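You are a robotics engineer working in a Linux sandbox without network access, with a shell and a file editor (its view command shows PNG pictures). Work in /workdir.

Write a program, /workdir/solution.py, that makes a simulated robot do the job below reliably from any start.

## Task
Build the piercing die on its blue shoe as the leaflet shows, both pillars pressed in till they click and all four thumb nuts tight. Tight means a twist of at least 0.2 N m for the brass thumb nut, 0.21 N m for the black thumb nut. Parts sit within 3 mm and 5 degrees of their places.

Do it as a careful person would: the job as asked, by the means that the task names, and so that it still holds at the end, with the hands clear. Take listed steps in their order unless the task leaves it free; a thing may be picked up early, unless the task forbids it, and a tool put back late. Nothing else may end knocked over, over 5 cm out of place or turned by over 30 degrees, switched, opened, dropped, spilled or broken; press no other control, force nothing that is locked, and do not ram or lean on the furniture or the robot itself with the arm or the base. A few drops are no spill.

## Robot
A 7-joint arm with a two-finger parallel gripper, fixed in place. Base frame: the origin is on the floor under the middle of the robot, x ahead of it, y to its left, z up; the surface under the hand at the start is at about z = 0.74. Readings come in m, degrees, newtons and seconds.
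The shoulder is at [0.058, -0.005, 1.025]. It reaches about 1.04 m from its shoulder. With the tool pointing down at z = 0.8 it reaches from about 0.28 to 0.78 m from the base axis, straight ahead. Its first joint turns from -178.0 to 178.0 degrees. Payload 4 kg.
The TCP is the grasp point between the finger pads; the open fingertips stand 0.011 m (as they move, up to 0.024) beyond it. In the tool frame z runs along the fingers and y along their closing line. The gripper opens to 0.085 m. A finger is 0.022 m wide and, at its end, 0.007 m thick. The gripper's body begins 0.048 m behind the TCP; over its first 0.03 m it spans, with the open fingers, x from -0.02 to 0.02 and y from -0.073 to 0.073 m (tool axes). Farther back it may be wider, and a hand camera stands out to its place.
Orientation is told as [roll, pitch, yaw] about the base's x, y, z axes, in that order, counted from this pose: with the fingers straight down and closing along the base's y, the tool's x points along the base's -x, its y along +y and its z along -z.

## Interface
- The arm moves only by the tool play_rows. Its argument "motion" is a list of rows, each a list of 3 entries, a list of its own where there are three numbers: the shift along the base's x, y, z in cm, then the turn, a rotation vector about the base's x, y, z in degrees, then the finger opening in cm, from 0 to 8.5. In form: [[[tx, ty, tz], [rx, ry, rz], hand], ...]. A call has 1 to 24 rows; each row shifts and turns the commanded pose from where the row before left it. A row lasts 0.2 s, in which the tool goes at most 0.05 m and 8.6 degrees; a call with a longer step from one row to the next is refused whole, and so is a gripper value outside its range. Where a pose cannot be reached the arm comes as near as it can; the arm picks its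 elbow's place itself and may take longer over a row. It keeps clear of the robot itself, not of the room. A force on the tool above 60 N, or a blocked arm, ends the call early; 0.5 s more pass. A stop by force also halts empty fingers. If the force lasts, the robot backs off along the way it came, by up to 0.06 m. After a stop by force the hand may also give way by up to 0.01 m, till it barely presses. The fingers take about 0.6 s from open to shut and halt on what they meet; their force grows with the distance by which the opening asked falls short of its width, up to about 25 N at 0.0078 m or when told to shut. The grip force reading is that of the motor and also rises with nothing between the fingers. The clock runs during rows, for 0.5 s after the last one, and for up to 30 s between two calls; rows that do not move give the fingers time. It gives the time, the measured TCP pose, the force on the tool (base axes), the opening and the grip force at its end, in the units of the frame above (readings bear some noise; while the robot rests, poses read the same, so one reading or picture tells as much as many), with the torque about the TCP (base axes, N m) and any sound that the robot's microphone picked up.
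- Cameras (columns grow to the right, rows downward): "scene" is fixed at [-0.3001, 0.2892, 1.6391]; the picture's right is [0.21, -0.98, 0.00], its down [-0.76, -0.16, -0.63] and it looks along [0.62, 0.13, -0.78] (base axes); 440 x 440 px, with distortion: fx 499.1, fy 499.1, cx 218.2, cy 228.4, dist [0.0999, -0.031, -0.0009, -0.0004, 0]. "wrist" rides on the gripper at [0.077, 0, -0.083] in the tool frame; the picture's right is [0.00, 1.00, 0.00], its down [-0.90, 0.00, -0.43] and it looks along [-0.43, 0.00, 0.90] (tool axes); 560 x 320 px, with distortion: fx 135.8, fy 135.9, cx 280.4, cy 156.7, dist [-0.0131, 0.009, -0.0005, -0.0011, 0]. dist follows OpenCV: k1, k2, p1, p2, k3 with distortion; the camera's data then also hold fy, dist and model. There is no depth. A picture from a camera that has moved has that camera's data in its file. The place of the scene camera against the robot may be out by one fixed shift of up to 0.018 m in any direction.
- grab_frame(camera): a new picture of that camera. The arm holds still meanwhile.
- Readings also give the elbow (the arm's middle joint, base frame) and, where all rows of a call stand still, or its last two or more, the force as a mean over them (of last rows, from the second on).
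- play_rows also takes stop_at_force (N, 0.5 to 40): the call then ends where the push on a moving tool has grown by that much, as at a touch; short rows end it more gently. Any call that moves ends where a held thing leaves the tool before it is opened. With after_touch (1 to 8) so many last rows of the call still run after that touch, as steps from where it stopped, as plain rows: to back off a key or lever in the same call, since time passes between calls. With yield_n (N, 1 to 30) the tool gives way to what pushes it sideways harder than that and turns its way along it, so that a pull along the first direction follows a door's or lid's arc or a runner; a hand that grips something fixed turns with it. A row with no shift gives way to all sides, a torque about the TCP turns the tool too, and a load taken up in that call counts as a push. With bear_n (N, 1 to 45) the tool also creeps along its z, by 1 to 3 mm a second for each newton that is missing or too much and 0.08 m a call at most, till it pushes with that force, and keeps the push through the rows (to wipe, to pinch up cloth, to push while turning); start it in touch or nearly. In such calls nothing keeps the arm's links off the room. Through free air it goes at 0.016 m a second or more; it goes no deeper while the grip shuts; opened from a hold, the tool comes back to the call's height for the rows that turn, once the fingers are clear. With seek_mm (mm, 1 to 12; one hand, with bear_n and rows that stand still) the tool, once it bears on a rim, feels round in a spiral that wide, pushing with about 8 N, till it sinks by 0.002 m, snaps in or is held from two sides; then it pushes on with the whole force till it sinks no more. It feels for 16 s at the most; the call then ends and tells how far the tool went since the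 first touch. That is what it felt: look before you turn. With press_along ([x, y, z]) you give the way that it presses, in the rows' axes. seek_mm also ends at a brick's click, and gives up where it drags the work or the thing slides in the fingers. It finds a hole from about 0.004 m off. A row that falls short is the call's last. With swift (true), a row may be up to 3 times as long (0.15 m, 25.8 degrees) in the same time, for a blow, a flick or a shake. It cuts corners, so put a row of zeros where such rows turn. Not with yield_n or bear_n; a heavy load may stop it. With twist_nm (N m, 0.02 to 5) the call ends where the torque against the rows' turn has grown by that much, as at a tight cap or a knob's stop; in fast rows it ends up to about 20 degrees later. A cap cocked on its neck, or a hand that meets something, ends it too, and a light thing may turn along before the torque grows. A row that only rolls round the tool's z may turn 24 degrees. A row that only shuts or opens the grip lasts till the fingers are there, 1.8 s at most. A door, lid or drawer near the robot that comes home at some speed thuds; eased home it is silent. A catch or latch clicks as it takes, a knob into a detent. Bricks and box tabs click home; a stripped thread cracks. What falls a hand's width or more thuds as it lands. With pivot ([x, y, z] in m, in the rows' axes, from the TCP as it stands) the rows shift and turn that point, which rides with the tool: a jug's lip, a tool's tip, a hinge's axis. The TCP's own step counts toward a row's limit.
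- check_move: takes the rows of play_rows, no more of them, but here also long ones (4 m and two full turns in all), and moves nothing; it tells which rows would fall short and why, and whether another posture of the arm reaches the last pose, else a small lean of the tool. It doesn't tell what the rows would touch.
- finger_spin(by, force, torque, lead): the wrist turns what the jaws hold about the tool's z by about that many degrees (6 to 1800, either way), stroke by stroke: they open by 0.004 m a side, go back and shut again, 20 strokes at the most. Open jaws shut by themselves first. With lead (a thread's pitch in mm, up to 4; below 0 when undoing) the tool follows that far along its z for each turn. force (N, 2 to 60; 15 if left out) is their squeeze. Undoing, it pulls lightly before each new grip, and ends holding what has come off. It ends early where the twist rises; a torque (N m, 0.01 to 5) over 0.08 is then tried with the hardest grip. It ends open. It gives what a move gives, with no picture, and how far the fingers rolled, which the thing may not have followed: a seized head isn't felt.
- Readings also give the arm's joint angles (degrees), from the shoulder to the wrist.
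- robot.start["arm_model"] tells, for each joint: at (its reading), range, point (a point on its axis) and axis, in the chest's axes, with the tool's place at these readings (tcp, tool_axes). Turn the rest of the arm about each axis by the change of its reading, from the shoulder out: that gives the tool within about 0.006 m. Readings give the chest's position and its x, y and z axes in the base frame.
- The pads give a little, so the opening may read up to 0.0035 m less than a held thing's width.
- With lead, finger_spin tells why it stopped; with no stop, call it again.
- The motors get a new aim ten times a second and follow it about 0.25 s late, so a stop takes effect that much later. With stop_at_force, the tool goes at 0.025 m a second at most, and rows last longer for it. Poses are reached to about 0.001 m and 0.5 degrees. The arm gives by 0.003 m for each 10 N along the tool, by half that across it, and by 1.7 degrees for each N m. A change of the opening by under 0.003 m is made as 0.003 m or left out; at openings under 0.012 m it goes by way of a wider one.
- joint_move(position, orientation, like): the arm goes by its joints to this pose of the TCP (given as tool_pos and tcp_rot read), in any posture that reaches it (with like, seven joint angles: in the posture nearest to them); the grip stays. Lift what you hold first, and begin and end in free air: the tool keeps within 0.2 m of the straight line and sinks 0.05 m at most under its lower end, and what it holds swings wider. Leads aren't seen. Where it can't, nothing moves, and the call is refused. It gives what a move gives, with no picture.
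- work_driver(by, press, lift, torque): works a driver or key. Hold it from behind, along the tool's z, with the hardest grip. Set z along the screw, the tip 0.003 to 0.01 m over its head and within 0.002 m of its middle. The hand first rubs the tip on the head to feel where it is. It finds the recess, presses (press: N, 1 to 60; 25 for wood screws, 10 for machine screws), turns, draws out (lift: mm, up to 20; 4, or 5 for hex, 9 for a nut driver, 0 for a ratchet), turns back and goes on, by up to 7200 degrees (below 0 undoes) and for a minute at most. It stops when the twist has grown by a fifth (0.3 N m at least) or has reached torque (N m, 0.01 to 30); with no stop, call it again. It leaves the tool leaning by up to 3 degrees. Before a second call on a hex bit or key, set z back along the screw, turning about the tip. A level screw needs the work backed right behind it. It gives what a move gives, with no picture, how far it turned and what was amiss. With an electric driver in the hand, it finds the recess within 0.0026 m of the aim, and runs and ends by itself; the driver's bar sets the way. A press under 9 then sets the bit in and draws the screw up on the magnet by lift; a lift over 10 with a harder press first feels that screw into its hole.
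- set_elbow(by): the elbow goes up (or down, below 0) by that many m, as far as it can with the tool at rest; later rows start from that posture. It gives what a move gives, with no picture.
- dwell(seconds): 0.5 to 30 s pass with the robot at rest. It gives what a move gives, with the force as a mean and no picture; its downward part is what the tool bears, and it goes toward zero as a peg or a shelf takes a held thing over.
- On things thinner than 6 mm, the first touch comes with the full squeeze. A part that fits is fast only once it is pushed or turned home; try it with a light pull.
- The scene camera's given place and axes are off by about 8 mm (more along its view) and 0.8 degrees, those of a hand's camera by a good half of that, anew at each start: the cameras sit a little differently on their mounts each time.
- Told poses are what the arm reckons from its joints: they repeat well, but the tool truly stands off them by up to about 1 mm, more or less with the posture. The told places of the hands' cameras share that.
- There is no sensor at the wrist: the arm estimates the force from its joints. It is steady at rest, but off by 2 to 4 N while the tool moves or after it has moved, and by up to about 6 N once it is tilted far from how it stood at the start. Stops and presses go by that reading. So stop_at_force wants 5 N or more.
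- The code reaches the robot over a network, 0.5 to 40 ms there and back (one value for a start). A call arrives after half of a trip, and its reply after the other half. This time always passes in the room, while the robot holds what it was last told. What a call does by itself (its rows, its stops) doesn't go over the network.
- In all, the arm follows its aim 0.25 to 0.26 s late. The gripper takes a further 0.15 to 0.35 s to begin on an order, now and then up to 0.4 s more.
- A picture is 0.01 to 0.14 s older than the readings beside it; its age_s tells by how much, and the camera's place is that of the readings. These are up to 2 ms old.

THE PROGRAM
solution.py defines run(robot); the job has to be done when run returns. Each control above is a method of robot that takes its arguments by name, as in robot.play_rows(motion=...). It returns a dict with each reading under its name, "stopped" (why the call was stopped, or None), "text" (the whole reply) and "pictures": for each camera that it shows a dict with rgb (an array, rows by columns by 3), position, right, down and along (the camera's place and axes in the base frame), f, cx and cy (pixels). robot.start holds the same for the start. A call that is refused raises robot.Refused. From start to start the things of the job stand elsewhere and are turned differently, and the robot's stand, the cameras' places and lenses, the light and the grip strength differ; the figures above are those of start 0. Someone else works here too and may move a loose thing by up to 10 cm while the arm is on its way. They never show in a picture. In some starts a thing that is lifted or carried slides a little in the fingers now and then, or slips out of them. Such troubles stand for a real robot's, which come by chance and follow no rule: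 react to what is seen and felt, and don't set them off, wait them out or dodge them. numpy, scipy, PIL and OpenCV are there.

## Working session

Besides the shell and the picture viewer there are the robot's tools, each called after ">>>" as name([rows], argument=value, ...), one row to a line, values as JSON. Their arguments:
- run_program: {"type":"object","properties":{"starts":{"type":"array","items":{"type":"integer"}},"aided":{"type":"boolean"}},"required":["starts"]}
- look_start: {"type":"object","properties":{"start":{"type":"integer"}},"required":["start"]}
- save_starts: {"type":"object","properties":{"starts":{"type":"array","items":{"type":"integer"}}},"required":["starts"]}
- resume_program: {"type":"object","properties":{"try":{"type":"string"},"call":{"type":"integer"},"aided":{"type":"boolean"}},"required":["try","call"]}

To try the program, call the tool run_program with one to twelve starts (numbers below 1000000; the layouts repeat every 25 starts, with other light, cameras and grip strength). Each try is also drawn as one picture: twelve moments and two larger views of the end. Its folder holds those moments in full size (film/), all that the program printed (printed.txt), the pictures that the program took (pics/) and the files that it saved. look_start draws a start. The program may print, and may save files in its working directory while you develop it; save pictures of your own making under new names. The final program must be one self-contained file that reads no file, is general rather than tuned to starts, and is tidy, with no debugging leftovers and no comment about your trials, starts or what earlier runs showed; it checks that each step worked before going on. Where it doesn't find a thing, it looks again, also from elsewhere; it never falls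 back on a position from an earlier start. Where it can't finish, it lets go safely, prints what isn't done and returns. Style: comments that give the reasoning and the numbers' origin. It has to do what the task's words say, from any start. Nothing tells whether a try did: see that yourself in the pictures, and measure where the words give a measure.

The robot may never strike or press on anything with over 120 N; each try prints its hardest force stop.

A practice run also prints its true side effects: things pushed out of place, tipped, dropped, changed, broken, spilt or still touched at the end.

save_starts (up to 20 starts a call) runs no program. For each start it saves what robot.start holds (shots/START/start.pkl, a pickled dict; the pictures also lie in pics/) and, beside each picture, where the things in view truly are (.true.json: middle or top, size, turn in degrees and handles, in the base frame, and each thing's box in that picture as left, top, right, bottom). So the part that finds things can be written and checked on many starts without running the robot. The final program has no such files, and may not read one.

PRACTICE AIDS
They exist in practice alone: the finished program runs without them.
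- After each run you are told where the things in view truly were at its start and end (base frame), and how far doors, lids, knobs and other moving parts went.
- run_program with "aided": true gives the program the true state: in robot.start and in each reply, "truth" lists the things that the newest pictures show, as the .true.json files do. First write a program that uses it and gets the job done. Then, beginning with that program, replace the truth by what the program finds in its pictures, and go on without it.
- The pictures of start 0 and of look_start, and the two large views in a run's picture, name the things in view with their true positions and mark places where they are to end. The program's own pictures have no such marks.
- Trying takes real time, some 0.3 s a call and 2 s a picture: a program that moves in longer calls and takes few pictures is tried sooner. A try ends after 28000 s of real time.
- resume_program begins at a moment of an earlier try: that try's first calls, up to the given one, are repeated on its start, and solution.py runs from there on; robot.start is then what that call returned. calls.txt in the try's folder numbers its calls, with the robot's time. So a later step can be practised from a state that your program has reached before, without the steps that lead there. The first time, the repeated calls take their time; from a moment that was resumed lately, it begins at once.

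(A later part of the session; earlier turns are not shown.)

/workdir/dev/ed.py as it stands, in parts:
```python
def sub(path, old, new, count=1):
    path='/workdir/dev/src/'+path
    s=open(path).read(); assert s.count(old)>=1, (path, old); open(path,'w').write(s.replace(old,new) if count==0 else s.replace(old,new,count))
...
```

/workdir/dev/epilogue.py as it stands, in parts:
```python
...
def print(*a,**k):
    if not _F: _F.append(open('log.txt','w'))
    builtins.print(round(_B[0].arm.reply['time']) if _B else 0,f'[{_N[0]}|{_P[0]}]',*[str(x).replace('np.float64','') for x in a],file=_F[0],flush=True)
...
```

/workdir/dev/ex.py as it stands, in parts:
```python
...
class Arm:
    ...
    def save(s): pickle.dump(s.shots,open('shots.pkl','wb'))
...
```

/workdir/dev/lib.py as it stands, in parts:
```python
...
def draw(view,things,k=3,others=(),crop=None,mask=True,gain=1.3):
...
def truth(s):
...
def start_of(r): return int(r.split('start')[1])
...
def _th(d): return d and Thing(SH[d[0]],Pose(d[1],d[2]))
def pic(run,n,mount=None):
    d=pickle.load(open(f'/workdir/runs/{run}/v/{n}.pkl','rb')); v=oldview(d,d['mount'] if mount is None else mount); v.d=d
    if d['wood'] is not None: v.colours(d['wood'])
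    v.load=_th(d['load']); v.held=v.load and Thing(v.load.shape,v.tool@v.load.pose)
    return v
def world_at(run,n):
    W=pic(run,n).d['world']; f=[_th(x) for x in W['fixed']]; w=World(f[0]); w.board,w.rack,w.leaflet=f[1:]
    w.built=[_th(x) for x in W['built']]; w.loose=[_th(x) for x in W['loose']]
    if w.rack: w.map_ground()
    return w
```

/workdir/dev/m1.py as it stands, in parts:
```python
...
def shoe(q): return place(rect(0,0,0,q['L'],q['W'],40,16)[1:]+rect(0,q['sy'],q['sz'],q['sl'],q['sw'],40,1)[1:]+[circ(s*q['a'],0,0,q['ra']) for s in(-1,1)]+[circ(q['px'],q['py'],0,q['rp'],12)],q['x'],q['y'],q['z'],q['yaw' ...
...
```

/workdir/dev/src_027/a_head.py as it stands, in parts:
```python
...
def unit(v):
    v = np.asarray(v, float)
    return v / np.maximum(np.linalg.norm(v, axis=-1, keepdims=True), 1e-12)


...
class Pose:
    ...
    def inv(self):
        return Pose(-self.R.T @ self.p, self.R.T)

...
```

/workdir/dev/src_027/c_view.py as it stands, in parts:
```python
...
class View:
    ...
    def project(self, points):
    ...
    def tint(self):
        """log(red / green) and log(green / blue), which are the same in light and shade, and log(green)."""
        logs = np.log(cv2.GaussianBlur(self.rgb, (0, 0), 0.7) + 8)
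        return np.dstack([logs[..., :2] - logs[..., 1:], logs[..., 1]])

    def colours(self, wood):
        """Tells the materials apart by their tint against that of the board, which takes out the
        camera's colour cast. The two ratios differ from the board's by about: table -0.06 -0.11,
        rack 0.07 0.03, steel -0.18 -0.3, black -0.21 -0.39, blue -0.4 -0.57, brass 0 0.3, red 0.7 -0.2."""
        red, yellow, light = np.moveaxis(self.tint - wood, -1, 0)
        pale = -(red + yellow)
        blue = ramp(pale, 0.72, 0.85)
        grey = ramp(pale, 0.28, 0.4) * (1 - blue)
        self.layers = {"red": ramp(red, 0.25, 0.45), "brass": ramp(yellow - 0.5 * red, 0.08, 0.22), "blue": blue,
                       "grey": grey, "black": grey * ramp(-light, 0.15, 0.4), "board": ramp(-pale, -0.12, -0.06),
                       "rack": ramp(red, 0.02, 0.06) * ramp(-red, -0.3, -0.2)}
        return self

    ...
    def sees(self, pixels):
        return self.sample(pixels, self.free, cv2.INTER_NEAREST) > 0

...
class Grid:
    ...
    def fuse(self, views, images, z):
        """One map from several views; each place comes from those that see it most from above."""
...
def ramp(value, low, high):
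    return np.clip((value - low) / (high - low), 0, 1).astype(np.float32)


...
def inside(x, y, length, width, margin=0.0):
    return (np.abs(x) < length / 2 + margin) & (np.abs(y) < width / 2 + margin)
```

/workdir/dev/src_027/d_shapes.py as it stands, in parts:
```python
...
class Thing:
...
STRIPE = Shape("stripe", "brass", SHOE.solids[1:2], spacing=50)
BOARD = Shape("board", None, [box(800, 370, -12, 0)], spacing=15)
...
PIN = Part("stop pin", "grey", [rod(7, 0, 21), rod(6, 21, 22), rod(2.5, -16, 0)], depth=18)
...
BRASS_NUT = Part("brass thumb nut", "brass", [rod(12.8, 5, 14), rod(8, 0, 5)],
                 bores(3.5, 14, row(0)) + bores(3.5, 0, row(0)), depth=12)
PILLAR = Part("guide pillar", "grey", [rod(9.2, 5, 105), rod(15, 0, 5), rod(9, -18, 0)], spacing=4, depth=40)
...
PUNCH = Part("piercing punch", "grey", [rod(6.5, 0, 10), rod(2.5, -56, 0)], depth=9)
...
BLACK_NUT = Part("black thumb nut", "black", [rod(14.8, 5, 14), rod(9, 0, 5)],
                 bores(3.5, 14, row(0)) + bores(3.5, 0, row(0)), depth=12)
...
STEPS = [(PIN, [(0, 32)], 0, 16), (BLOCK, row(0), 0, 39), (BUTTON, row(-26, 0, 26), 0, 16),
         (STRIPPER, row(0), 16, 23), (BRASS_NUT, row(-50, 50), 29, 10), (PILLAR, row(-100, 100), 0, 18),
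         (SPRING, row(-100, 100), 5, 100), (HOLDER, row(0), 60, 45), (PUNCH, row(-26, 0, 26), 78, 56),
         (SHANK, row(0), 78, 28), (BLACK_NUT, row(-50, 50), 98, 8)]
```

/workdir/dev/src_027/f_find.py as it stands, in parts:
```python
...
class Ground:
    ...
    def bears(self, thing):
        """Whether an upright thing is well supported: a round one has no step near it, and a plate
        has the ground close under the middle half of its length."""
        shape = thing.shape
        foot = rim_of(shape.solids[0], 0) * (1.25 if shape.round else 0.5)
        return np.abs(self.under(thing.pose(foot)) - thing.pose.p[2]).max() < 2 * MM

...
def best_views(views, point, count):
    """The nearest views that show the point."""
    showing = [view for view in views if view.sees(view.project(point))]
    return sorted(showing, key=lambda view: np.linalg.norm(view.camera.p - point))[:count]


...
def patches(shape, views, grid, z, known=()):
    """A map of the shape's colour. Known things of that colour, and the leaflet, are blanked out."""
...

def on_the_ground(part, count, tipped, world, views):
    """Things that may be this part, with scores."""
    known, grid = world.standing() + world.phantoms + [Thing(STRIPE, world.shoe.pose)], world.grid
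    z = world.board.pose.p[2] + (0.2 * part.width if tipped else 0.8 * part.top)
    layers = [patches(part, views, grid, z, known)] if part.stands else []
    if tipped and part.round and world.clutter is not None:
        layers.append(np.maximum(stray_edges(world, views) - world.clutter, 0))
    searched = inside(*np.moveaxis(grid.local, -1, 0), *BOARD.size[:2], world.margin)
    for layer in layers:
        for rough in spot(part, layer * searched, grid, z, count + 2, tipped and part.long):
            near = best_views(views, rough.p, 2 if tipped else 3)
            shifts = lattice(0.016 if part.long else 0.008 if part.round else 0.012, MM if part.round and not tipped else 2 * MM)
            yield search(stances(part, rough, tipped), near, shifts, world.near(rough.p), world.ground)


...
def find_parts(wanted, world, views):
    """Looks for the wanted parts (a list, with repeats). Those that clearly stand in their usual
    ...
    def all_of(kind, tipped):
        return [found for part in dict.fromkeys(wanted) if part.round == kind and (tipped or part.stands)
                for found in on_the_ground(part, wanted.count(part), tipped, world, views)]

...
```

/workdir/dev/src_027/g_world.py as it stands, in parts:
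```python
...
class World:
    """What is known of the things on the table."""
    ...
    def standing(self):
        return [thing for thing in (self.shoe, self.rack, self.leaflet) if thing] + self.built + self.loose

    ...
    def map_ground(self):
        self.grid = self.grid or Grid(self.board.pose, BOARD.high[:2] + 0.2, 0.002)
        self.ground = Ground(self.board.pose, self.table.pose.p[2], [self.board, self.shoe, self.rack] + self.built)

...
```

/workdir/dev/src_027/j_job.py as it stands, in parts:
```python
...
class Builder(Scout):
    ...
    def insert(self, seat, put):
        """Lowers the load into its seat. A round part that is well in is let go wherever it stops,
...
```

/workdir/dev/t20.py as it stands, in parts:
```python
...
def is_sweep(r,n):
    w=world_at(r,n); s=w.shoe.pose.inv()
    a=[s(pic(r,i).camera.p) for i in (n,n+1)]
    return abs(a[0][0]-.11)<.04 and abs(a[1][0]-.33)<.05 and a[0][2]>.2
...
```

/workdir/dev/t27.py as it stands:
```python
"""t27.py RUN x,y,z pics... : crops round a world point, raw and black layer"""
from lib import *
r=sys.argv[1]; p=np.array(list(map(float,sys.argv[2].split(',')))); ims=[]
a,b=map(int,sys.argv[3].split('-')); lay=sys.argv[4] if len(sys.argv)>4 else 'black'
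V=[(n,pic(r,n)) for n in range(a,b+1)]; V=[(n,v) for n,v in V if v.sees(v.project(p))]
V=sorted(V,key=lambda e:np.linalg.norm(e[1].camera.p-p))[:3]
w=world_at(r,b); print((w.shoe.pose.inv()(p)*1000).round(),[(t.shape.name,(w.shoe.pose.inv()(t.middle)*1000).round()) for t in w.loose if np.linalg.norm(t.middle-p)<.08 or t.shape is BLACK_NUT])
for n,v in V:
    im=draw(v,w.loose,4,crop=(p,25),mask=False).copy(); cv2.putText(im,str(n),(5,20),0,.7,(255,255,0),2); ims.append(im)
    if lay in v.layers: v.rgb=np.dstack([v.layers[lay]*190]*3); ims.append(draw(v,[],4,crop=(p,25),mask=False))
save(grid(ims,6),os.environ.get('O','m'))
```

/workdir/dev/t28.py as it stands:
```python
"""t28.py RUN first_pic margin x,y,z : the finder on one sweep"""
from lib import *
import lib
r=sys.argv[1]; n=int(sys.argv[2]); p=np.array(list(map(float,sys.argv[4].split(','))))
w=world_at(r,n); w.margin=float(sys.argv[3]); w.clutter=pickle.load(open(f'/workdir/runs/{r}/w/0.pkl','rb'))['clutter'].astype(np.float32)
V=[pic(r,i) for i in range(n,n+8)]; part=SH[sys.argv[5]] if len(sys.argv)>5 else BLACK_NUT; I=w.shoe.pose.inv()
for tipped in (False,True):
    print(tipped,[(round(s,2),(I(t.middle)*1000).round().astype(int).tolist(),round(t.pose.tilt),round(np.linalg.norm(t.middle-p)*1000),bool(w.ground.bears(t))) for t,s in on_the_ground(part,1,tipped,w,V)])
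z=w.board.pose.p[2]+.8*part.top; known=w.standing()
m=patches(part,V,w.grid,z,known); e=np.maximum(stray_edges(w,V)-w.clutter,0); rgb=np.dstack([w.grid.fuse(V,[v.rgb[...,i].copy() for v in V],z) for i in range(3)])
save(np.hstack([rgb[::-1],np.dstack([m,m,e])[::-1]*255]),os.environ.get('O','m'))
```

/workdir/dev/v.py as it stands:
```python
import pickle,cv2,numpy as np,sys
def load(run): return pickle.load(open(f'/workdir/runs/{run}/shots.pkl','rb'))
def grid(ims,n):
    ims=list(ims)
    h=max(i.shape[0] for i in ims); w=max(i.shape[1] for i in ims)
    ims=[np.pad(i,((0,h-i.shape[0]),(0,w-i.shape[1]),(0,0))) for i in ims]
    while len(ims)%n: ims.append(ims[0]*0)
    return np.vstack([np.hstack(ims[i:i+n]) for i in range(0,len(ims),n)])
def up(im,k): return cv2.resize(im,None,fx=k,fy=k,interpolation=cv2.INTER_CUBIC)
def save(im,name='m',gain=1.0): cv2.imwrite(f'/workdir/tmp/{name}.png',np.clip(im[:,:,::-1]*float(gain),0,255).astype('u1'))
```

View /workdir/tmp/m.png

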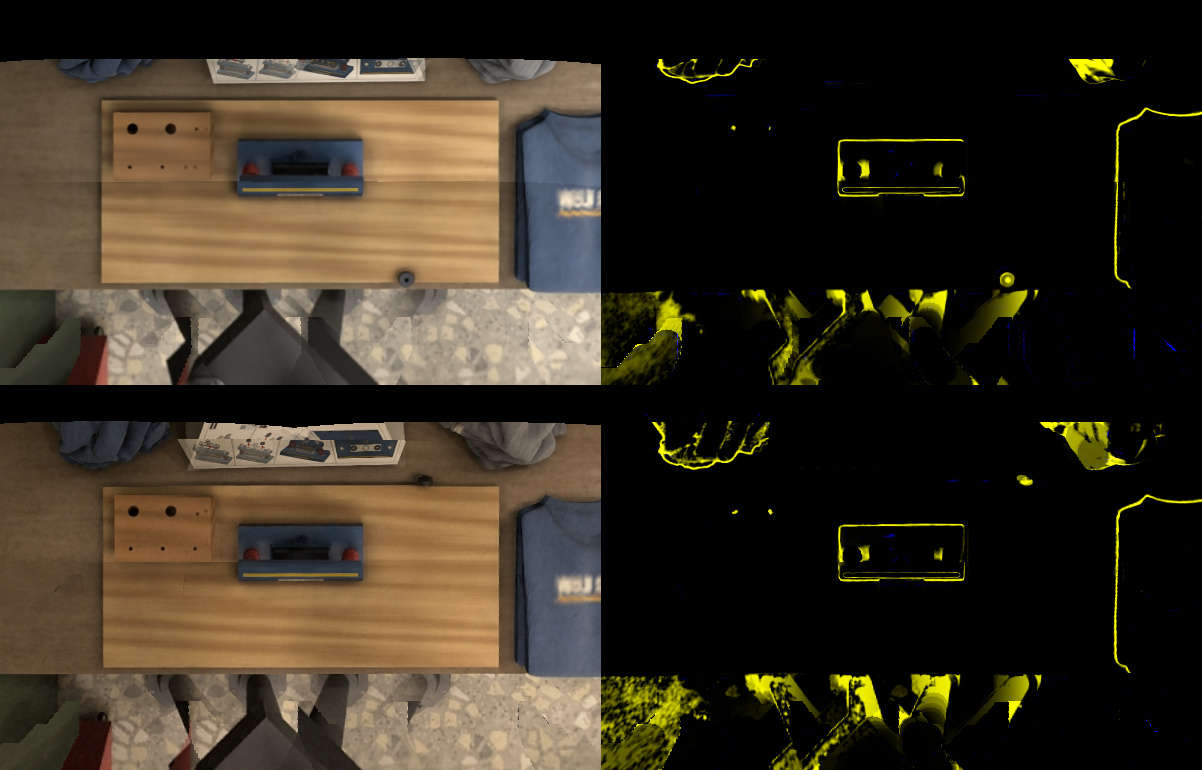

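```bash
cd /workdir/dev; cat ed.py; python3 - <<'E'
from ed import *
sub('c_view','''"grey": grey, "black": grey * ramp(-light, 0.15, 0.4), "board"''','''"grey": grey, "black": grey * (0.6 + 0.4 * ramp(-light, 0.15, 0.4)), "board"''')
sub('f_find','''    searched = inside(*np.moveaxis(grid.local, -1, 0), *BOARD.size[:2], world.margin)
''','''    # The table ends just in front of the board; beyond that the maps show the floor.
    x, y = np.moveaxis(grid.local, -1, 0)
    searched = inside(x, y, *BOARD.size[:2], world.margin) & (y > BOARD.low[1] - 0.012)
''')
sub('f_find','count + 2, tipped and part.long','count + 4, tipped and part.long')
E
cat > t29.py <<'E'
"""finder on the first sweep of full runs"""
from lib import *
import lib,re
ALL=[p for p,pl,_,_ in STEPS for _ in pl]
def first_sweep(r):
    d=pickle.load(open(f'/workdir/runs/{r}/w/0.pkl','rb')); W=d['world']; f=[lib._th(x) for x in W['fixed']]
    w=World(f[0]); w.board,w.rack,w.leaflet=f[1:]; w.map_ground()
    first=[i for i in range(20) if pic(r,i).d['wood'] is not None][0]
    return w,[pic(r,i,d['mount']).colours(d['wood']) for i in range(first,first+8)]
if __name__=='__main__':
  for r in sys.argv[1:]:
    r=r.rstrip('/').split('/')[-1]
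    t=time.time(); w,V=first_sweep(r); I=w.shoe.pose.inv(); doubt=find_parts(ALL,w,V)
    T=truth(start_of(r)); out=[]; miss=list(ALL)
    for th in w.loose:
        miss.remove(th.shape); c=[t for t in T if t['name']==th.shape.name]; d=min([np.linalg.norm(t['centre']-th.middle) for t in c]+[1])
        if d>0.0035 and (th.shape not in (BLACK_NUT,BRASS_NUT) or d<0.03) or th.pose.tilt>1: out.append(f"BAD {th.shape.name}{(I(th.middle)*1000).round()} d{d*1000:.0f} t{th.pose.tilt:.0f}")
    print(r,'%.0fs'%(time.time()-t),*out,'MISS',[m.name for m in miss],'DOUBT',*[f'{t.shape.name}{(I(t.middle)*1000).round().astype(int)[:2]}t{t.pose.tilt:.0f}' for t in doubt],flush=True)
E
(python3 t29.py ../runs/028_start* > ../tmp/a.out 2>&1 &); python3 t29.py ../runs/024_start* ; sleep 20; cat ../tmp/a.out
```

```text
def sub(path, old, new, count=1):
    path='/workdir/dev/src/'+path
    s=open(path).read(); assert s.count(old)>=1, (path, old); open(path,'w').write(s.replace(old,new) if count==0 else s.replace(old,new,count))
def between(path, a, b, new):
    path='/workdir/dev/src/'+path
    s=open(path).read(); i=s.index(a); j=s.index(b,i) if b else len(s); open(path,'w').write(s[:i]+new+s[j:])
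024_start0 9s MISS ['die spring', 'black thumb nut'] DOUBT die spring[117 120]t0 black thumb nut[364 146]t15
024_start1 7s BAD die block[-259.  -99.  -14.] d4 t0 MISS ['black thumb nut'] DOUBT black thumb nut[165 129]t0
024_start11 9s MISS ['die button', 'brass thumb nut', 'black thumb nut'] DOUBT brass thumb nut[350 146]t15 die button[ 304 -214]t0
024_start12 8s MISS ['brass thumb nut', 'black thumb nut'] DOUBT black thumb nut[246 122]t0 brass thumb nut[-126 -233]t15
024_start2 12s MISS ['stripper plate', 'brass thumb nut', 'die spring', 'black thumb nut'] DOUBT stripper plate[-406    6]t18 brass thumb nut[110 126]t0 die spring[273 182]t90
024_start3 6s MISS ['die button'] DOUBT die button[ 84 132]t0
024_start4 8s MISS ['brass thumb nut', 'black thumb nut'] DOUBT black thumb nut[220 130]t0 brass thumb nut[ 290 -234]t15
024_start5 8s MISS ['die button', 'brass thumb nut'] DOUBT brass thumb nut[332 144]t60 die button[242 152]t90
024_start6 11s MISS ['stripper plate', 'die spring', 'shank plate'] DOUBT stripper plate[-398    7]t0 stripper plate[ 273 -226]t18 die spring[278 172]t90
024_start7 11s MISS ['stripper plate', 'die spring', 'black thumb nut'] DOUBT stripper plate[-212 -219]t0 die spring[358 132]t0 black thumb nut[  76 -228]t15
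024_start8 12s MISS ['die button', 'stripper plate', 'brass thumb nut', 'die spring'] DOUBT stripper plate[-398  -76]t0 die spring[202 126]t0 die button[  78 -242]t45 die button[303 144]t90
024_start9 10s MISS ['die button', 'brass thumb nut', 'die spring'] DOUBT die spring[ 12 126]t0 die button[ 334 -246]t60 die button[306 -20]t0
028_start14 8s MISS ['brass thumb nut', 'black thumb nut'] DOUBT brass thumb nut[ 184 -226]t0 black thumb nut[207 121]t0
028_start15 9s MISS ['brass thumb nut', 'black thumb nut'] DOUBT brass thumb nut[ 285 -227]t0 brass thumb nut[-381   16]t90 brass thumb nut[-375   58]t90
028_start16 9s MISS ['die block', 'black thumb nut'] DOUBT die block[-383  -78]t0
028_start17 5s MISS [] DOUBT
028_start18 7s MISS ['black thumb nut'] DOUBT
028_start19 12s MISS ['die button', 'stripper plate', 'brass thumb nut', 'black thumb nut', 'black thumb nut'] DOUBT stripper plate[-371  -71]t0 brass thumb nut[105 126]t0 die button[169 128]t0
028_start20 9s MISS ['die spring', 'shank plate'] DOUBT shank plate[ 280 -214]t0 die spring[328 180]t90
028_start21 10s MISS ['shank plate', 'black thumb nut', 'black thumb nut'] DOUBT shank plate[ 155 -221]t18 black thumb nut[-123 -254]t75 black thumb nut[361 194]t105
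028_start22 7s MISS ['black thumb nut'] DOUBT
028_start23 6s MISS ['brass thumb nut'] DOUBT brass thumb nut[ 100 -234]t15
028_start24 13s MISS ['die block', 'die button', 'die button', 'die spring', 'black thumb nut'] DOUBT die block[-376  -57]t0 die spring[335 132]t0 black thumb nut[ 128 -219]t0 die button[372  36]t0 die button[-30 -80]t15 die button[-382   24]t90 die button[-376   76]t90
028_start25 10s MISS ['die spring', 'black thumb nut'] DOUBT die spring[120 119]t0 black thumb nut[364 148]t15Traceback (most recent call last):
  File "<stdin>", line 2, in <module>
  File "/workdir/dev/ed.py", line 3, in sub
    s=open(path).read(); assert s.count(old)>=1, (path, old); open(path,'w').write(s.replace(old,new) if count==0 else s.replace(old,new,count))
      ~~~~^^^^^^
FileNotFoundError: [Errno 2] No such file or directory: '/workdir/dev/src/c_view'
```

```bash
cd /workdir/dev; sed -i "s#path='/workdir/dev/src/'+path#path='/workdir/dev/src/'+path.replace('.py','')+'.py'#" ed.py; python3 - <<'E'
from ed import *
sub('c_view','''"grey": grey, "black": grey * ramp(-light, 0.15, 0.4), "board"''','''"grey": grey, "black": grey * (0.6 + 0.4 * ramp(-light, 0.15, 0.4)), "board"''')
sub('f_find','''    searched = inside(*np.moveaxis(grid.local, -1, 0), *BOARD.size[:2], world.margin)
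''','''    # The table ends just in front of the board; beyond that the maps show the floor.
    x, y = np.moveaxis(grid.local, -1, 0)
    searched = inside(x, y, *BOARD.size[:2], world.margin) & (y > BOARD.low[1] - 0.012)
''')
sub('f_find','count + 2, tipped and part.long','count + 4, tipped and part.long')
s=open('t29.py').read()
s=s.replace("    print(r,","    for x in list(doubt):\n        if x.shape in miss: miss.remove(x.shape); doubt.remove(x); out.append(f'{x.shape.name[:9]}{(I(x.middle)*1000).round().astype(int)[:2]}')\n    if miss or doubt or 'BAD' in str(out) or os.environ.get('V'): print(r,")
open('t29.py','w').write(s)
E
(python3 t29.py ../runs/028_start* > ../tmp/a.out 2>&1 &); python3 t29.py ../runs/024_start* ; sleep 20; cat ../tmp/a.out
```

```text
024_start1 9s BAD die block[-259.  -99.  -14.] d4 t0 black thu[165 129] MISS [] DOUBT
024_start12 9s black thu[246 122] brass thu[-126 -233] MISS [] DOUBT black thumb nut[432   7]t135
024_start6 14s stripper [-398    7] die sprin[278 172] MISS ['shank plate'] DOUBT stripper plate[ 273 -226]t18
024_start8 13s stripper [-398  -76] die sprin[202 126] die butto[  80 -244] MISS ['brass thumb nut'] DOUBT die button[303 144]t90
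028_start15 11s brass thu[ 285 -227] black thu[250 144] MISS [] DOUBT brass thumb nut[-381   16]t90 brass thumb nut[-375   58]t90
028_start19 15s stripper [-371  -71] brass thu[105 126] die butto[169 128] MISS ['black thumb nut', 'black thumb nut'] DOUBT
028_start24 16s die block[-376  -57] die sprin[335 132] black thu[ 128 -219] die butto[-30 -80] MISS [] DOUBT die button[-382   24]t90 die button[-376   76]t90
028_start25 11s die sprin[120 119] black thu[364 148] MISS [] DOUBT black thumb nut[-461  188]t105
```

```bash
cd /workdir/dev; cat > /tmp/d.py <<'E'
import sys; sys.path.insert(0,'/workdir/dev')
from t29 import *
w,V=first_sweep('028_start19'); I=w.shoe.pose.inv(); find_parts(ALL,w,V)
for tipped in (False,True):
    print(tipped,[(round(float(s),2),(I(t.middle)*1000).round().astype(int).tolist(),round(t.pose.tilt),bool(w.ground.bears(t))) for t,s in on_the_ground(BLACK_NUT,2,tipped,w,V)])
z=w.board.pose.p[2]+.006; m=patches(BLACK_NUT,V,w.grid,z,w.standing()); rgb=np.dstack([w.grid.fuse(V,[v.rgb[...,i].copy() for v in V],z) for i in range(3)])
save(np.hstack([rgb[::-1],np.dstack([m,m,m])[::-1]*255]))
E
python3 /tmp/d.py
```

```text
False [(0.35, [-334, -37, -15], 0, True), (0.33, [-408, -104, -15], 0, False), (0.23, [-370, -71, -15], 0, True), (0.24, [-389, -89, -15], 0, False), (0.24, [-351, -53, -15], 0, True), (0.21, [-383, -86, -15], 0, True)]
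True [(0.38, [-331, -41, -12], 30, False), (0.37, [-412, -101, -13], 30, False), (0.26, [-362, -70, -7], 75, False), (0.28, [-390, -94, -7], 75, False), (0.27, [-352, -62, -7], 75, False), (0.33, [-380, -88, -7], 75, False)]
```

View /workdir/tmp/m.png

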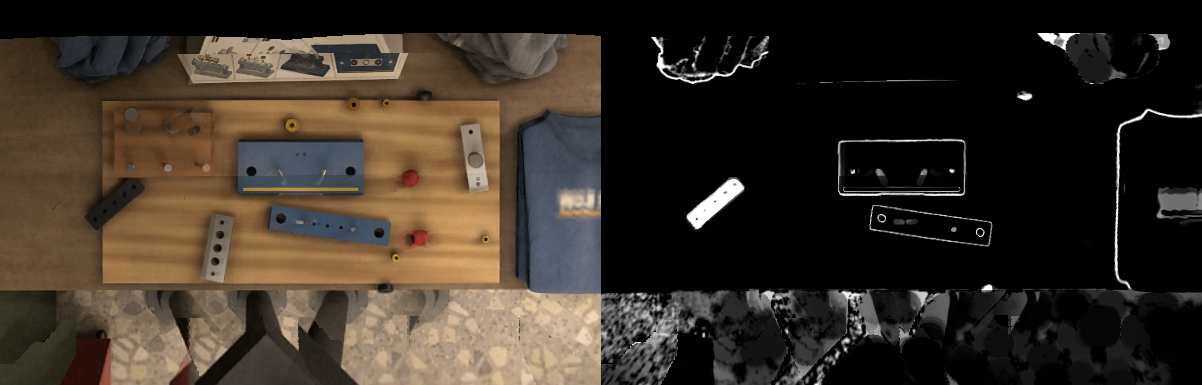

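```bash
cd /workdir/dev; python3 - <<'E'
from ed import *
sub('f_find','''def on_the_ground(part, count, tipped, world, views):
    """Things that may be this part, with scores."""
    known, grid = world.standing() + world.phantoms + [Thing(STRIPE, world.shoe.pose)], world.grid''','''def on_the_ground(part, count, tipped, world, views, doubtful=()):
    """Things that may be this part, with scores."""
    known, grid = [*world.standing(), *world.phantoms, *doubtful, Thing(STRIPE, world.shoe.pose)], world.grid''')
sub('f_find','wanted.count(part), tipped, world, views)]','wanted.count(part), tipped, world, views, doubtful)]')
E
(python3 t29.py ../runs/028_start* > ../tmp/a.out 2>&1 &); python3 t29.py ../runs/024_start* ; sleep 20; cat ../tmp/a.out;  awk '/== 17 /,0' ../runs/028_start23/log.txt | cut -c1-150 | awk '!/stroke/ || ++n<12' | head -75
```

```text
024_start1 10s BAD die block[-259.  -99.  -14.] d4 t0 black thu[165 129] MISS [] DOUBT
024_start12 10s black thu[246 122] brass thu[-126 -233] MISS [] DOUBT black thumb nut[432   7]t135
024_start6 14s stripper [-398    7] die sprin[278 172] MISS ['shank plate'] DOUBT stripper plate[ 273 -226]t18
024_start8 14s stripper [-398  -76] die sprin[202 126] die butto[  80 -244] MISS ['brass thumb nut'] DOUBT die button[303 144]t90
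028_start15 12s brass thu[ 285 -227] black thu[250 144] MISS [] DOUBT brass thumb nut[-381   16]t90 brass thumb nut[-375   58]t90
028_start21 12s shank pla[ 155 -221] black thu[ 354 -221] black thu[ 266 -242] MISS [] DOUBT black thumb nut[-448  186]t90
028_start24 15s die block[-376  -57] die sprin[335 132] black thu[ 128 -219] die butto[-30 -80] MISS [] DOUBT black thumb nut[ 435 -159]t105 die button[-382   24]t90 black thumb nut[ 441 -225]t90 black thumb nut[440  18]t105 die button[-376   76]t90
028_start25 11s die sprin[120 119] black thu[364 148] MISS [] DOUBT black thumb nut[-461  188]t105
1121 [587|93] == 17 black thumb nut -50.0
1121 [587|93] plan black thumb nut 0.0 0.4 lean 0 0 wrist -2 134
1128 [590|94] again black thumb nut 0.62 [1. 0. 0.]
1128 [590|94] take [-0.  -0.5  0. ] joints [-0. 48. -4. 74.  4. 59. -5.]
1134 [593|94] grip 0.0296 [-0.2 -0.1 -0.4]
1134 [594|95] gauge [ 1.1  0.5 -0. ] 0.0 0.8
1136 [596|95]    < play_rows thud stopped in row 17: the held thing left the tool; the commanded pose is now the measured one
1141 [596|95] TROUBLE the arm was held up (stopped in row 17: the held thing left the tool; the commanded pose is now the measured one)
1162 [607|98] shoe [-0.4  0.3  0. ] -0.0 0.51
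1162 [607|98] aim [-0.4  0.4 -0.4] -0.01 0.8 [(0.0)]
1162 [607|98] seated 0.16 [0.5 0.5 4. ] 0.0
1191 [623|106] plan black thumb nut 0.0 0.4 lean 0 0 wrist -52 134
1197 [626|107] again black thumb nut 0.53 [ 3. -1.  0.]
1197 [626|107] take [ 2.2 -1.5  0. ] joints [ 19.  50.  -5.  68.   4.  62. -54.]
1204 [629|107] grip 0.0299 [ 0.3 -0.  -0.1]
1204 [630|108] gauge [0.5 0.  0. ] 0.1 0.57
1215 [634|109] slide 0.5 0.39 [0.9 0.  5. ] 4 SLID
1215 [634|109] gauge [0.8 0.  3.7] 5.7 0.34
1215 [634|109] aim [-1.2  0.5 -0.5] 0.19 0.78 [(5.5)]
1221 [637|109] nut down 5.0 [0.4 0.1] [-1. -3. -0.] [0.0003 0.0001 0.0293]
1230 [640|109] first stroke 5.0 [-1. -2.  4.]
1231 [641|109] nudge [-2.   0.5  0. ] False [ 1. -2.  4.]
1239 [644|110] slide 0.49 0.52 [-1.   0.2  2. ] 0 
1239 [644|110] gauge [-0.4 -0.   0. ] 0.0 0.36
1239 [644|110] aim [-1.4  0.7 -0. ] 0.16 0.65 [(7.7)]
1244 [647|110] nut down 4.1 [-0.  -0.1] [-0. -4.  3.] [-0.0001  0.0001  0.0293]
1253 [650|110] first stroke 1.4 [ 2. -5. -1.]
1254 [651|110] nudge [-0.7 -0.3 -0.1] True [ 5. -5. -2.]
1264 [656|110] TROUBLE it is not on its stud
1290 [667|113] shoe [-0.5  0.3  0. ] -0.1 0.51
1290 [667|113] aim [-0.4  0.2 -0.6] -0.02 0.79 [(0.0)]
1290 [667|113] seated 0.46 [ 0.   0.5 -1. ] 0.0
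1306 [674|113] stroke -0.5 0 140 0 0.16 [ 0. -1.  1.] [  59.   43.   25.   72.  -18.   68. -127.] 0.0289 25.1
1320 [679|113] stroke -1.5 140 280 0 0.15 [-1. -3.  3.] [  59.   44.   25.   72.  -18.   68. -127.] 0.0289 25.0
1333 [684|113] stroke -2.4 140 280 0 0.09 [ 0. -1.  1.] [  59.   44.   25.   72.  -18.   68. -127.] 0.0291 24.6
1346 [689|113] stroke -3.4 140 280 0 0.13 [-1. -3.  2.] [  59.   44.   25.   72.  -18.   68. -127.] 0.0299 24.7
1360 [694|113] stroke -4.4 140 280 0 -0.06 [-1. -2.  1.] [  59.   44.   25.   72.  -18.   68. -127.] 0.0296 25.0
1374 [699|113] stroke -5.3 140 280 0 0.06 [-1. -3.  2.] [  59.   44.   25.   72.  -18.   68. -127.] 0.0283 24.3
1387 [704|113] stroke -6.3 140 280 0 0.1 [ 0. -2.  3.] [  59.   43.   25.   72.  -18.   68. -127.] 0.0283 25.2
1403 [709|113] stroke -7.3 140 280 0 0.01 [-1. -2.  2.] [  59.   44.   25.   72.  -18.   68. -127.] 0.0289 24.8
1416 [714|113] stroke -8.3 140 280 0 0.04 [-0. -4.  2.] [  59.   44.   25.   72.  -18.   68. -127.] 0.0289 24.4
1615 [789|113] TROUBLE it does not get tight
1641 [800|116] shoe [-0.4  0.2  0. ] -0.0 0.51
1641 [800|116] aim [ 0.1 -0.2 -0.4] 0.06 0.78 [(0.0)]
1641 [800|116] seated 0.44 [ 0.5  0.5 -1. ] 0.0
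1652 [805|116] touched 0.4
1680 [822|124] plan black thumb nut 0.0 0.4 lean 0 0 wrist 36 134
1688 [825|125] again black thumb nut 0.62 [0. 0. 0.]
1688 [825|125] take [-0.4 -0.4  0. ] joints [ 13.  49. -21.  75.  18.  60.  24.]
1694 [828|125] grip 0.0299 [0.2 0.1 0. ]
1694 [829|126] gauge [0.9 0.1 0. ] 0.3 0.7
1704 [833|127] slide 0.43 0.42 [-0.9  0.   2.9] 4 
1704 [833|127] gauge [ 0.7 -0.2 -0. ] 0.0 0.77
1704 [833|127] aim [-0.5  0.1 -0.5] 0.21 0.8 [(0.3)]
1706 [835|127] nut down 14.3 [0.2 0.1] [-0. -2.  0.] [ 0.0015 -0.0001  0.0258]
1717 [839|127] nudge [-3.8  0.7  0.2] False [ 1. -1.  0.]
1723 [842|128] slide 0.39 0.39 [0.1 0.  1.9] 4 
1723 [842|128] gauge [0.2 0.2 0. ] 0.6 0.82
1723 [842|128] aim [-1.5 -0.4 -0.5] 0.18 0.8 [(0.2)]
1726 [844|128] nut down 13.9 [0. 0.] [-2. -2.  1.] [0.0016 0.0001 0.0258]
1736 [848|128] nudge [-3.6  0.3  0.1] False [-1. -3. -1.]
1743 [851|129] slide 0.41 0.42 [-0.9  0.   1.9] 4 
1743 [851|129] gauge [-0.2 -0.2  0. ] 0.1 0.72
1743 [851|129] aim [ 0.4 -0.2 -0.8] 0.49 0.78 [(0.4)]
1745 [853|129] nut down 14.4 [-0.1 -0.3] [-2. -2. -1.] [ 0.0014 -0.0001  0.0258]
1756 [857|129] nudge [-3.9 -0.4  0. ] False [-1. -1. -1.]
1762 [859|129] TROUBLE its thread does not catch
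1797 [874|132] shoe [-0.3  0.2  0. ] -0.0 0.51
1797 [874|132] aim [ 0.1 -0.1 -0.3] 0.06 0.81 [(0.0)]
1797 [874|132] seated 0.45 [ 0.5  0.  -1. ] 0.0
2133 [996|132] TROUBLE it does not get tight
2158 [1007|135] shoe [-0.5  0.3  0. ] -0.1 0.52
2158 [1007|135] aim [ 0.1  0.1 -0.4] -0.03 0.79 [(0.0)]
2158 [1007|135] seated 0.44 [ 0.5  0.  -1. ] 0.0
2170 [1012|135] touched 0.4
```

```bash
cd /workdir/dev; cat > /tmp/d.py <<'E'
import sys; sys.path.insert(0,'/workdir/dev')
from lib import *
r='028_start23'; ims=[]
w=world_at(r,106); t=min([t for t in w.loose if t.shape is BLACK_NUT],key=lambda t:np.linalg.norm(t.middle-pic(r,106).tool.p))
for n in (98,105,106,107,108,109,110,111,112):
    v=pic(r,n); c=v.held.middle if v.held else t.middle if n<108 else w.shoe.pose((-.05,0,.105))
    im=draw(v,[],4,crop=(c,35),mask=False,gain=1.8).copy(); cv2.putText(im,str(n),(5,20),0,.7,(255,255,0),2); ims.append(im)
save(grid(ims[1:],4))
E
python3 /tmp/d.py
```

```text
(no output)
```

View /workdir/tmp/m.png

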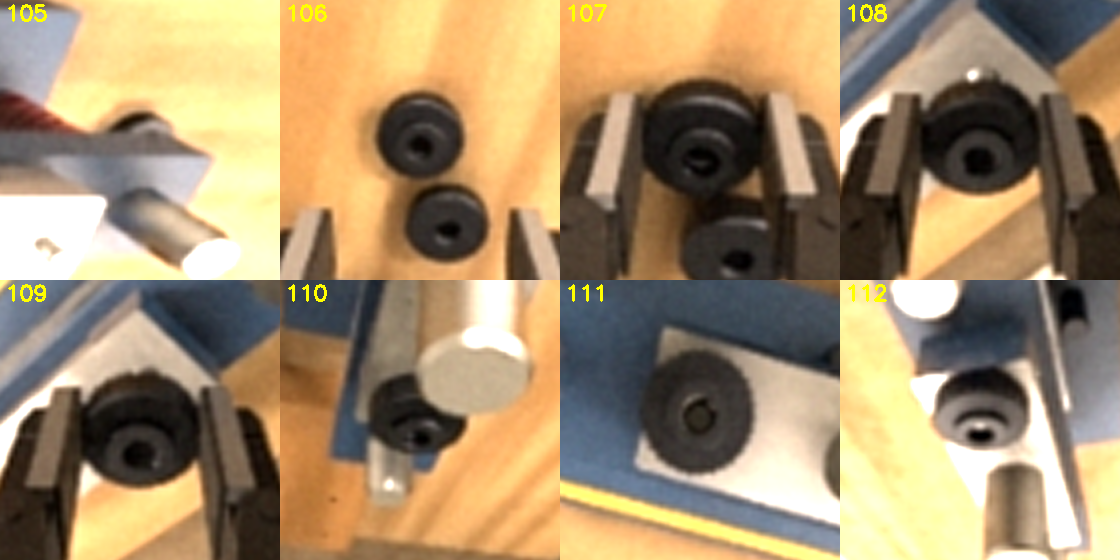

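```bash
cd /workdir; awk '/== 15 /,0' runs/028_start25/log.txt | cut -c1-150 | head -32; echo;  awk '/== 15 /,0' runs/028_start17/log.txt | cut -c1-150 | head -24
```

```text
1336 [776|99] == 15 piercing punch 26.0
1406 [815|118] study piercing punch -> ('piercing punch', (0.4), array([-355.6,  301.2,  -23.3]), (73.3), -69)
1406 [815|118] plan piercing punch 0.9 1.1 lean 54 20 wrist -7 47
1411 [818|119] again piercing punch 0.32 [8. 1. 0.]
1411 [818|119] take [0. 0. 0.] joints [ 85.  66.  18.  61.  54.   5. -59.]
1418 [821|119] TROUBLE the fingers met something on the way down
1472 [849|130] study piercing punch -> ('piercing punch', (0.18), array([-29.8, 109.4,  11. ]), (0.0), 12)
1516 [871|141] study piercing punch -> ('piercing punch', (0.29), array([-266.3,  277.3,   -1. ]), (0.0), 66)
1516 [871|141] plan piercing punch 1.0 1.4 lean 30 30 wrist -21 -82
1522 [874|142] take [0.8 0.9 0. ] joints [ 69.  70. -11.  24.  23.  59. -27.]
1528 [877|142] grip 0.0 [ 0.4  0.  -0. ]
1528 [877|142] TROUBLE the fingers did not close on it squarely
1581 [905|153] study piercing punch -> ('piercing punch', (0.19), array([-33.4, 107.8, -15.3]), (92.6), 174)
1625 [927|164] study piercing punch -> ('piercing punch', (0.32), array([-266.9,  272.5,   -7.9]), (47.0), -102)
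1625 [927|164] plan piercing punch 0.8 0.1 lean 47 0 wrist 2 56
1631 [930|165] again piercing punch 0.23 [ 5. -2.  0.]
1631 [930|165] take [0. 0. 0.] joints [ 80.  64.  -1.  52.  54.  42. -22.]
1637 [933|165] grip 0.0 [-0.1  0.7 -0.5]
1637 [933|165] TROUBLE the fingers did not close on it squarely
1691 [961|176] study piercing punch -> ('piercing punch', (0.19), array([-43.6, 103.9, -14.6]), (89.9), -6)
1735 [983|187] study piercing punch -> ('piercing punch', (0.31), array([-266.6,  270.2,  -10.2]), (47.8), -105)
1735 [983|187] plan piercing punch 0.8 0.1 lean 48 0 wrist -30 56
1741 [986|188] again piercing punch 0.37 [ 8. -1.  0.]
1741 [986|188] take [0. 0. 0.] joints [ 85.  66.   9.  50.  45.  42. -52.]
1748 [989|188] grip 0.0 [ 0.3 -0.1 -0.2]
1748 [989|188] TROUBLE the fingers did not close on it squarely
1827 [1032|207] study piercing punch -> ('piercing punch', (0.5), array([-354.3,  306.4,   -8.1]), (130.3), 102)
1827 [1032|207] TROUBLE the fingers have no room to take it
1886 [1059|218] study piercing punch -> ('piercing punch', (0.18), array([-30.1, 109.7,  11. ]), (0.0), 36)
1928 [1081|229] study piercing punch -> ('piercing punch', (0.41), array([-352.6,  300. ,   -4. ]), (126.7), 102)
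1928 [1081|229] TROUBLE the fingers have no room to take it
1985 [1108|240] study piercing punch -> ('piercing punch', (0.19), array([-62.2, 107.9, -16.1]), (85.6), 172)

2316 [1416|173] == 15 piercing punch 26.0
2356 [1439|184] study piercing punch -> ('piercing punch', (0.21), array([-281. , -248.2,  -21.6]), (68.5), 166)
2405 [1462|195] study piercing punch -> ('piercing punch', (0.32), array([-365.6,  323.3,   -6.4]), (3.3), 75)
2405 [1462|195] plan piercing punch 0.9 1.9 lean 47 50 wrist -2 122
2410 [1465|196] again piercing punch 0.22 [0. 4. 0.]
2410 [1465|196] take [0. 0. 0.] joints [ 54.  74. -34.  35.  49.  31. -23.]
2421 [1468|196] grip 0.0041 [-0.1  0.3 -0.1]
2421 [1468|196] TROUBLE the fingers did not close on it squarely
2473 [1495|207] study piercing punch -> ('piercing punch', (0.21), array([-292.3, -237.9,  -14.3]), (76.2), -1)
2486 [1501|210] study piercing punch -> ('piercing punch', (0.21), array([-273.7, -237.5,  -18.2]), (86.9), 0)
2534 [1524|221] study piercing punch -> ('piercing punch', (0.36), array([-363.7,  320.7,   -4.5]), (3.1), -54)
2534 [1524|221] plan piercing punch 1.1 1.9 lean 52 50 wrist -35 122
2541 [1527|222] again piercing punch 0.23 [-3. -3.  0.]
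2541 [1527|222] take [0. 0. 0.] joints [ 66.  74. -20.  33.  70.  41. -71.]
2548 [1530|222] grip 0.0035 [ 0.5  0.2 -0. ]
2548 [1530|222] TROUBLE the fingers did not close on it squarely
2601 [1557|233] study piercing punch -> ('piercing punch', (0.22), array([-257.3, -239.2,  -18. ]), (94.4), 185)
2615 [1564|236] study piercing punch -> ('piercing punch', (0.21), array([-288.3, -237.3,  -12.6]), (83.8), 189)
2665 [1587|247] study piercing punch -> ('piercing punch', (0.32), array([-350.8,  326. ,   -8.8]), (125.5), 88)
2665 [1587|247] TROUBLE the fingers have no room to take it
2729 [1616|258] study piercing punch -> ('piercing punch', (0.38), array([ 15.1, -86.6, -16.7]), (85.6), 118)
2729 [1616|258] TROUBLE the fingers have no room to take it
2773 [1636|266] TROUBLE the fingers have no room to take it
2812 [1656|274] TROUBLE the fingers have no room to take it
```

```bash
cd /workdir/dev; O=a python3 t28.py 028_start25 99 .07 0.225,0.547,0.784 'piercing punch';  O=b python3 t28.py 028_start17 173 .07 0.476,0.271,0.757 'piercing punch'; O=c python3 t27.py 028_start25 0.225,0.547,0.784 99-106 grey;O=d python3 t27.py 028_start17 0.476,0.271,0.757 173-180 grey; python3 -c "
import cv2,numpy as np
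I=[cv2.imread(f'/workdir/tmp/{x}.png')[:,:1200] for x in 'abcd']; I[0]=I[0][50:300]; I[1]=I[1][50:300]
cv2.imwrite('/workdir/tmp/m.png',np.vstack(I))"
```

```text
False []
True []
False []
True []
[-208.  -19.   11.] [('black thumb nut', array([262.,  13., -15.])), ('black thumb nut', array([364., 146., -25.]))]
[ 15. -86. -16.] [('black thumb nut', array([183.,  41., -15.])), ('black thumb nut', array([367., -13., -15.]))]
```

View /workdir/tmp/m.png

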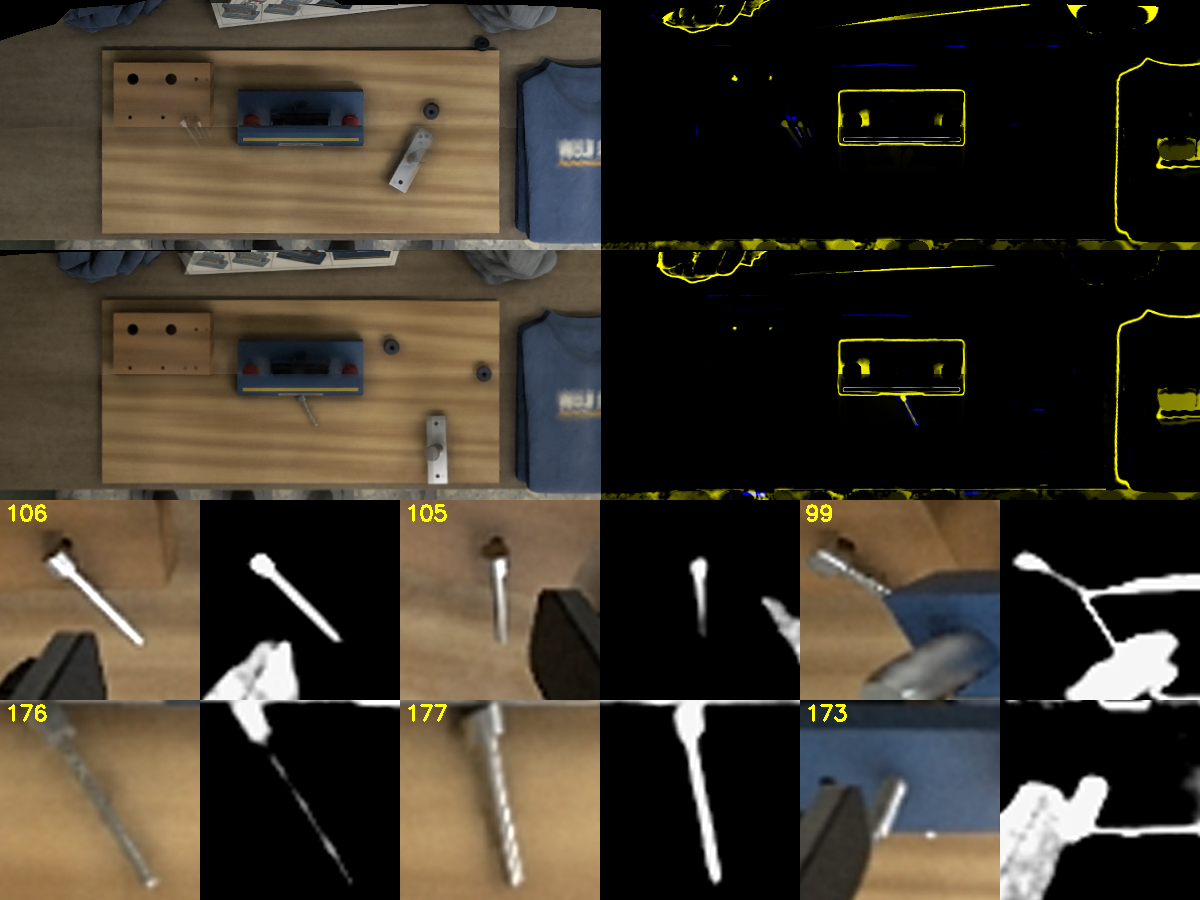

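```bash
cd /workdir/dev; cat > t30.py <<'E'
from t20 import *
CASES=(('024_start0',123,PUNCH,(0.191,0.376,0.757)),('024_start8',196,PUNCH,(0.478,-0.237,0.757)),('024_start7',27,PIN,(0.438,0.474,0.781)),('024_start12',24,PIN,(0.441,0.468,0.781)),('024_start9',68,PILLAR,(0.474,-0.215,0.784)),('024_start2',92,PUNCH,(0.605,0.505,0.745)),('024_start3',106,PUNCH,(0.665,-0.148,0.745)),('024_start5',122,PILLAR,(0.477,-0.203,0.784)),
 ('028_start25',99,PUNCH,(0.225,0.547,0.784)),('028_start17',173,PUNCH,(0.476,0.271,0.757)))
def odd(v):
    pale=np.clip(128-100*(v.tint[...,:2]-v.d['wood'][:2]).sum(2)*1.0,0,255).astype('u1')
    return ramp(np.abs(pale.astype('f4')-cv2.medianBlur(pale,25))/100,0.07,0.18)
if __name__=='__main__':
  ims=[]
  for r,n0,part,p in CASES:
    n=next(n for n in range(n0,n0+30) if is_sweep(r,n)); w=world_at(r,n); vs=[pic(r,i) for i in range(n,n+8)]
    v=best_views(vs,np.array(p),1)[0]; v=max(vs,key=lambda v:unit(v.camera.p-p)[2]*v.sees(v.project(np.array(p))))
    ims.append(draw(v,[],2,crop=(np.array(p),60),mask=False)); o=odd(v); v.rgb=np.dstack([o,o,v.layers['grey']])*190; ims.append(draw(v,[],2,crop=(np.array(p),60),mask=False))
  save(grid(ims[0:10:2]+ims[1:10:2]+ims[10::2]+ims[11::2],5))
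E
python3 t30.py
```

```text
(no output)
```

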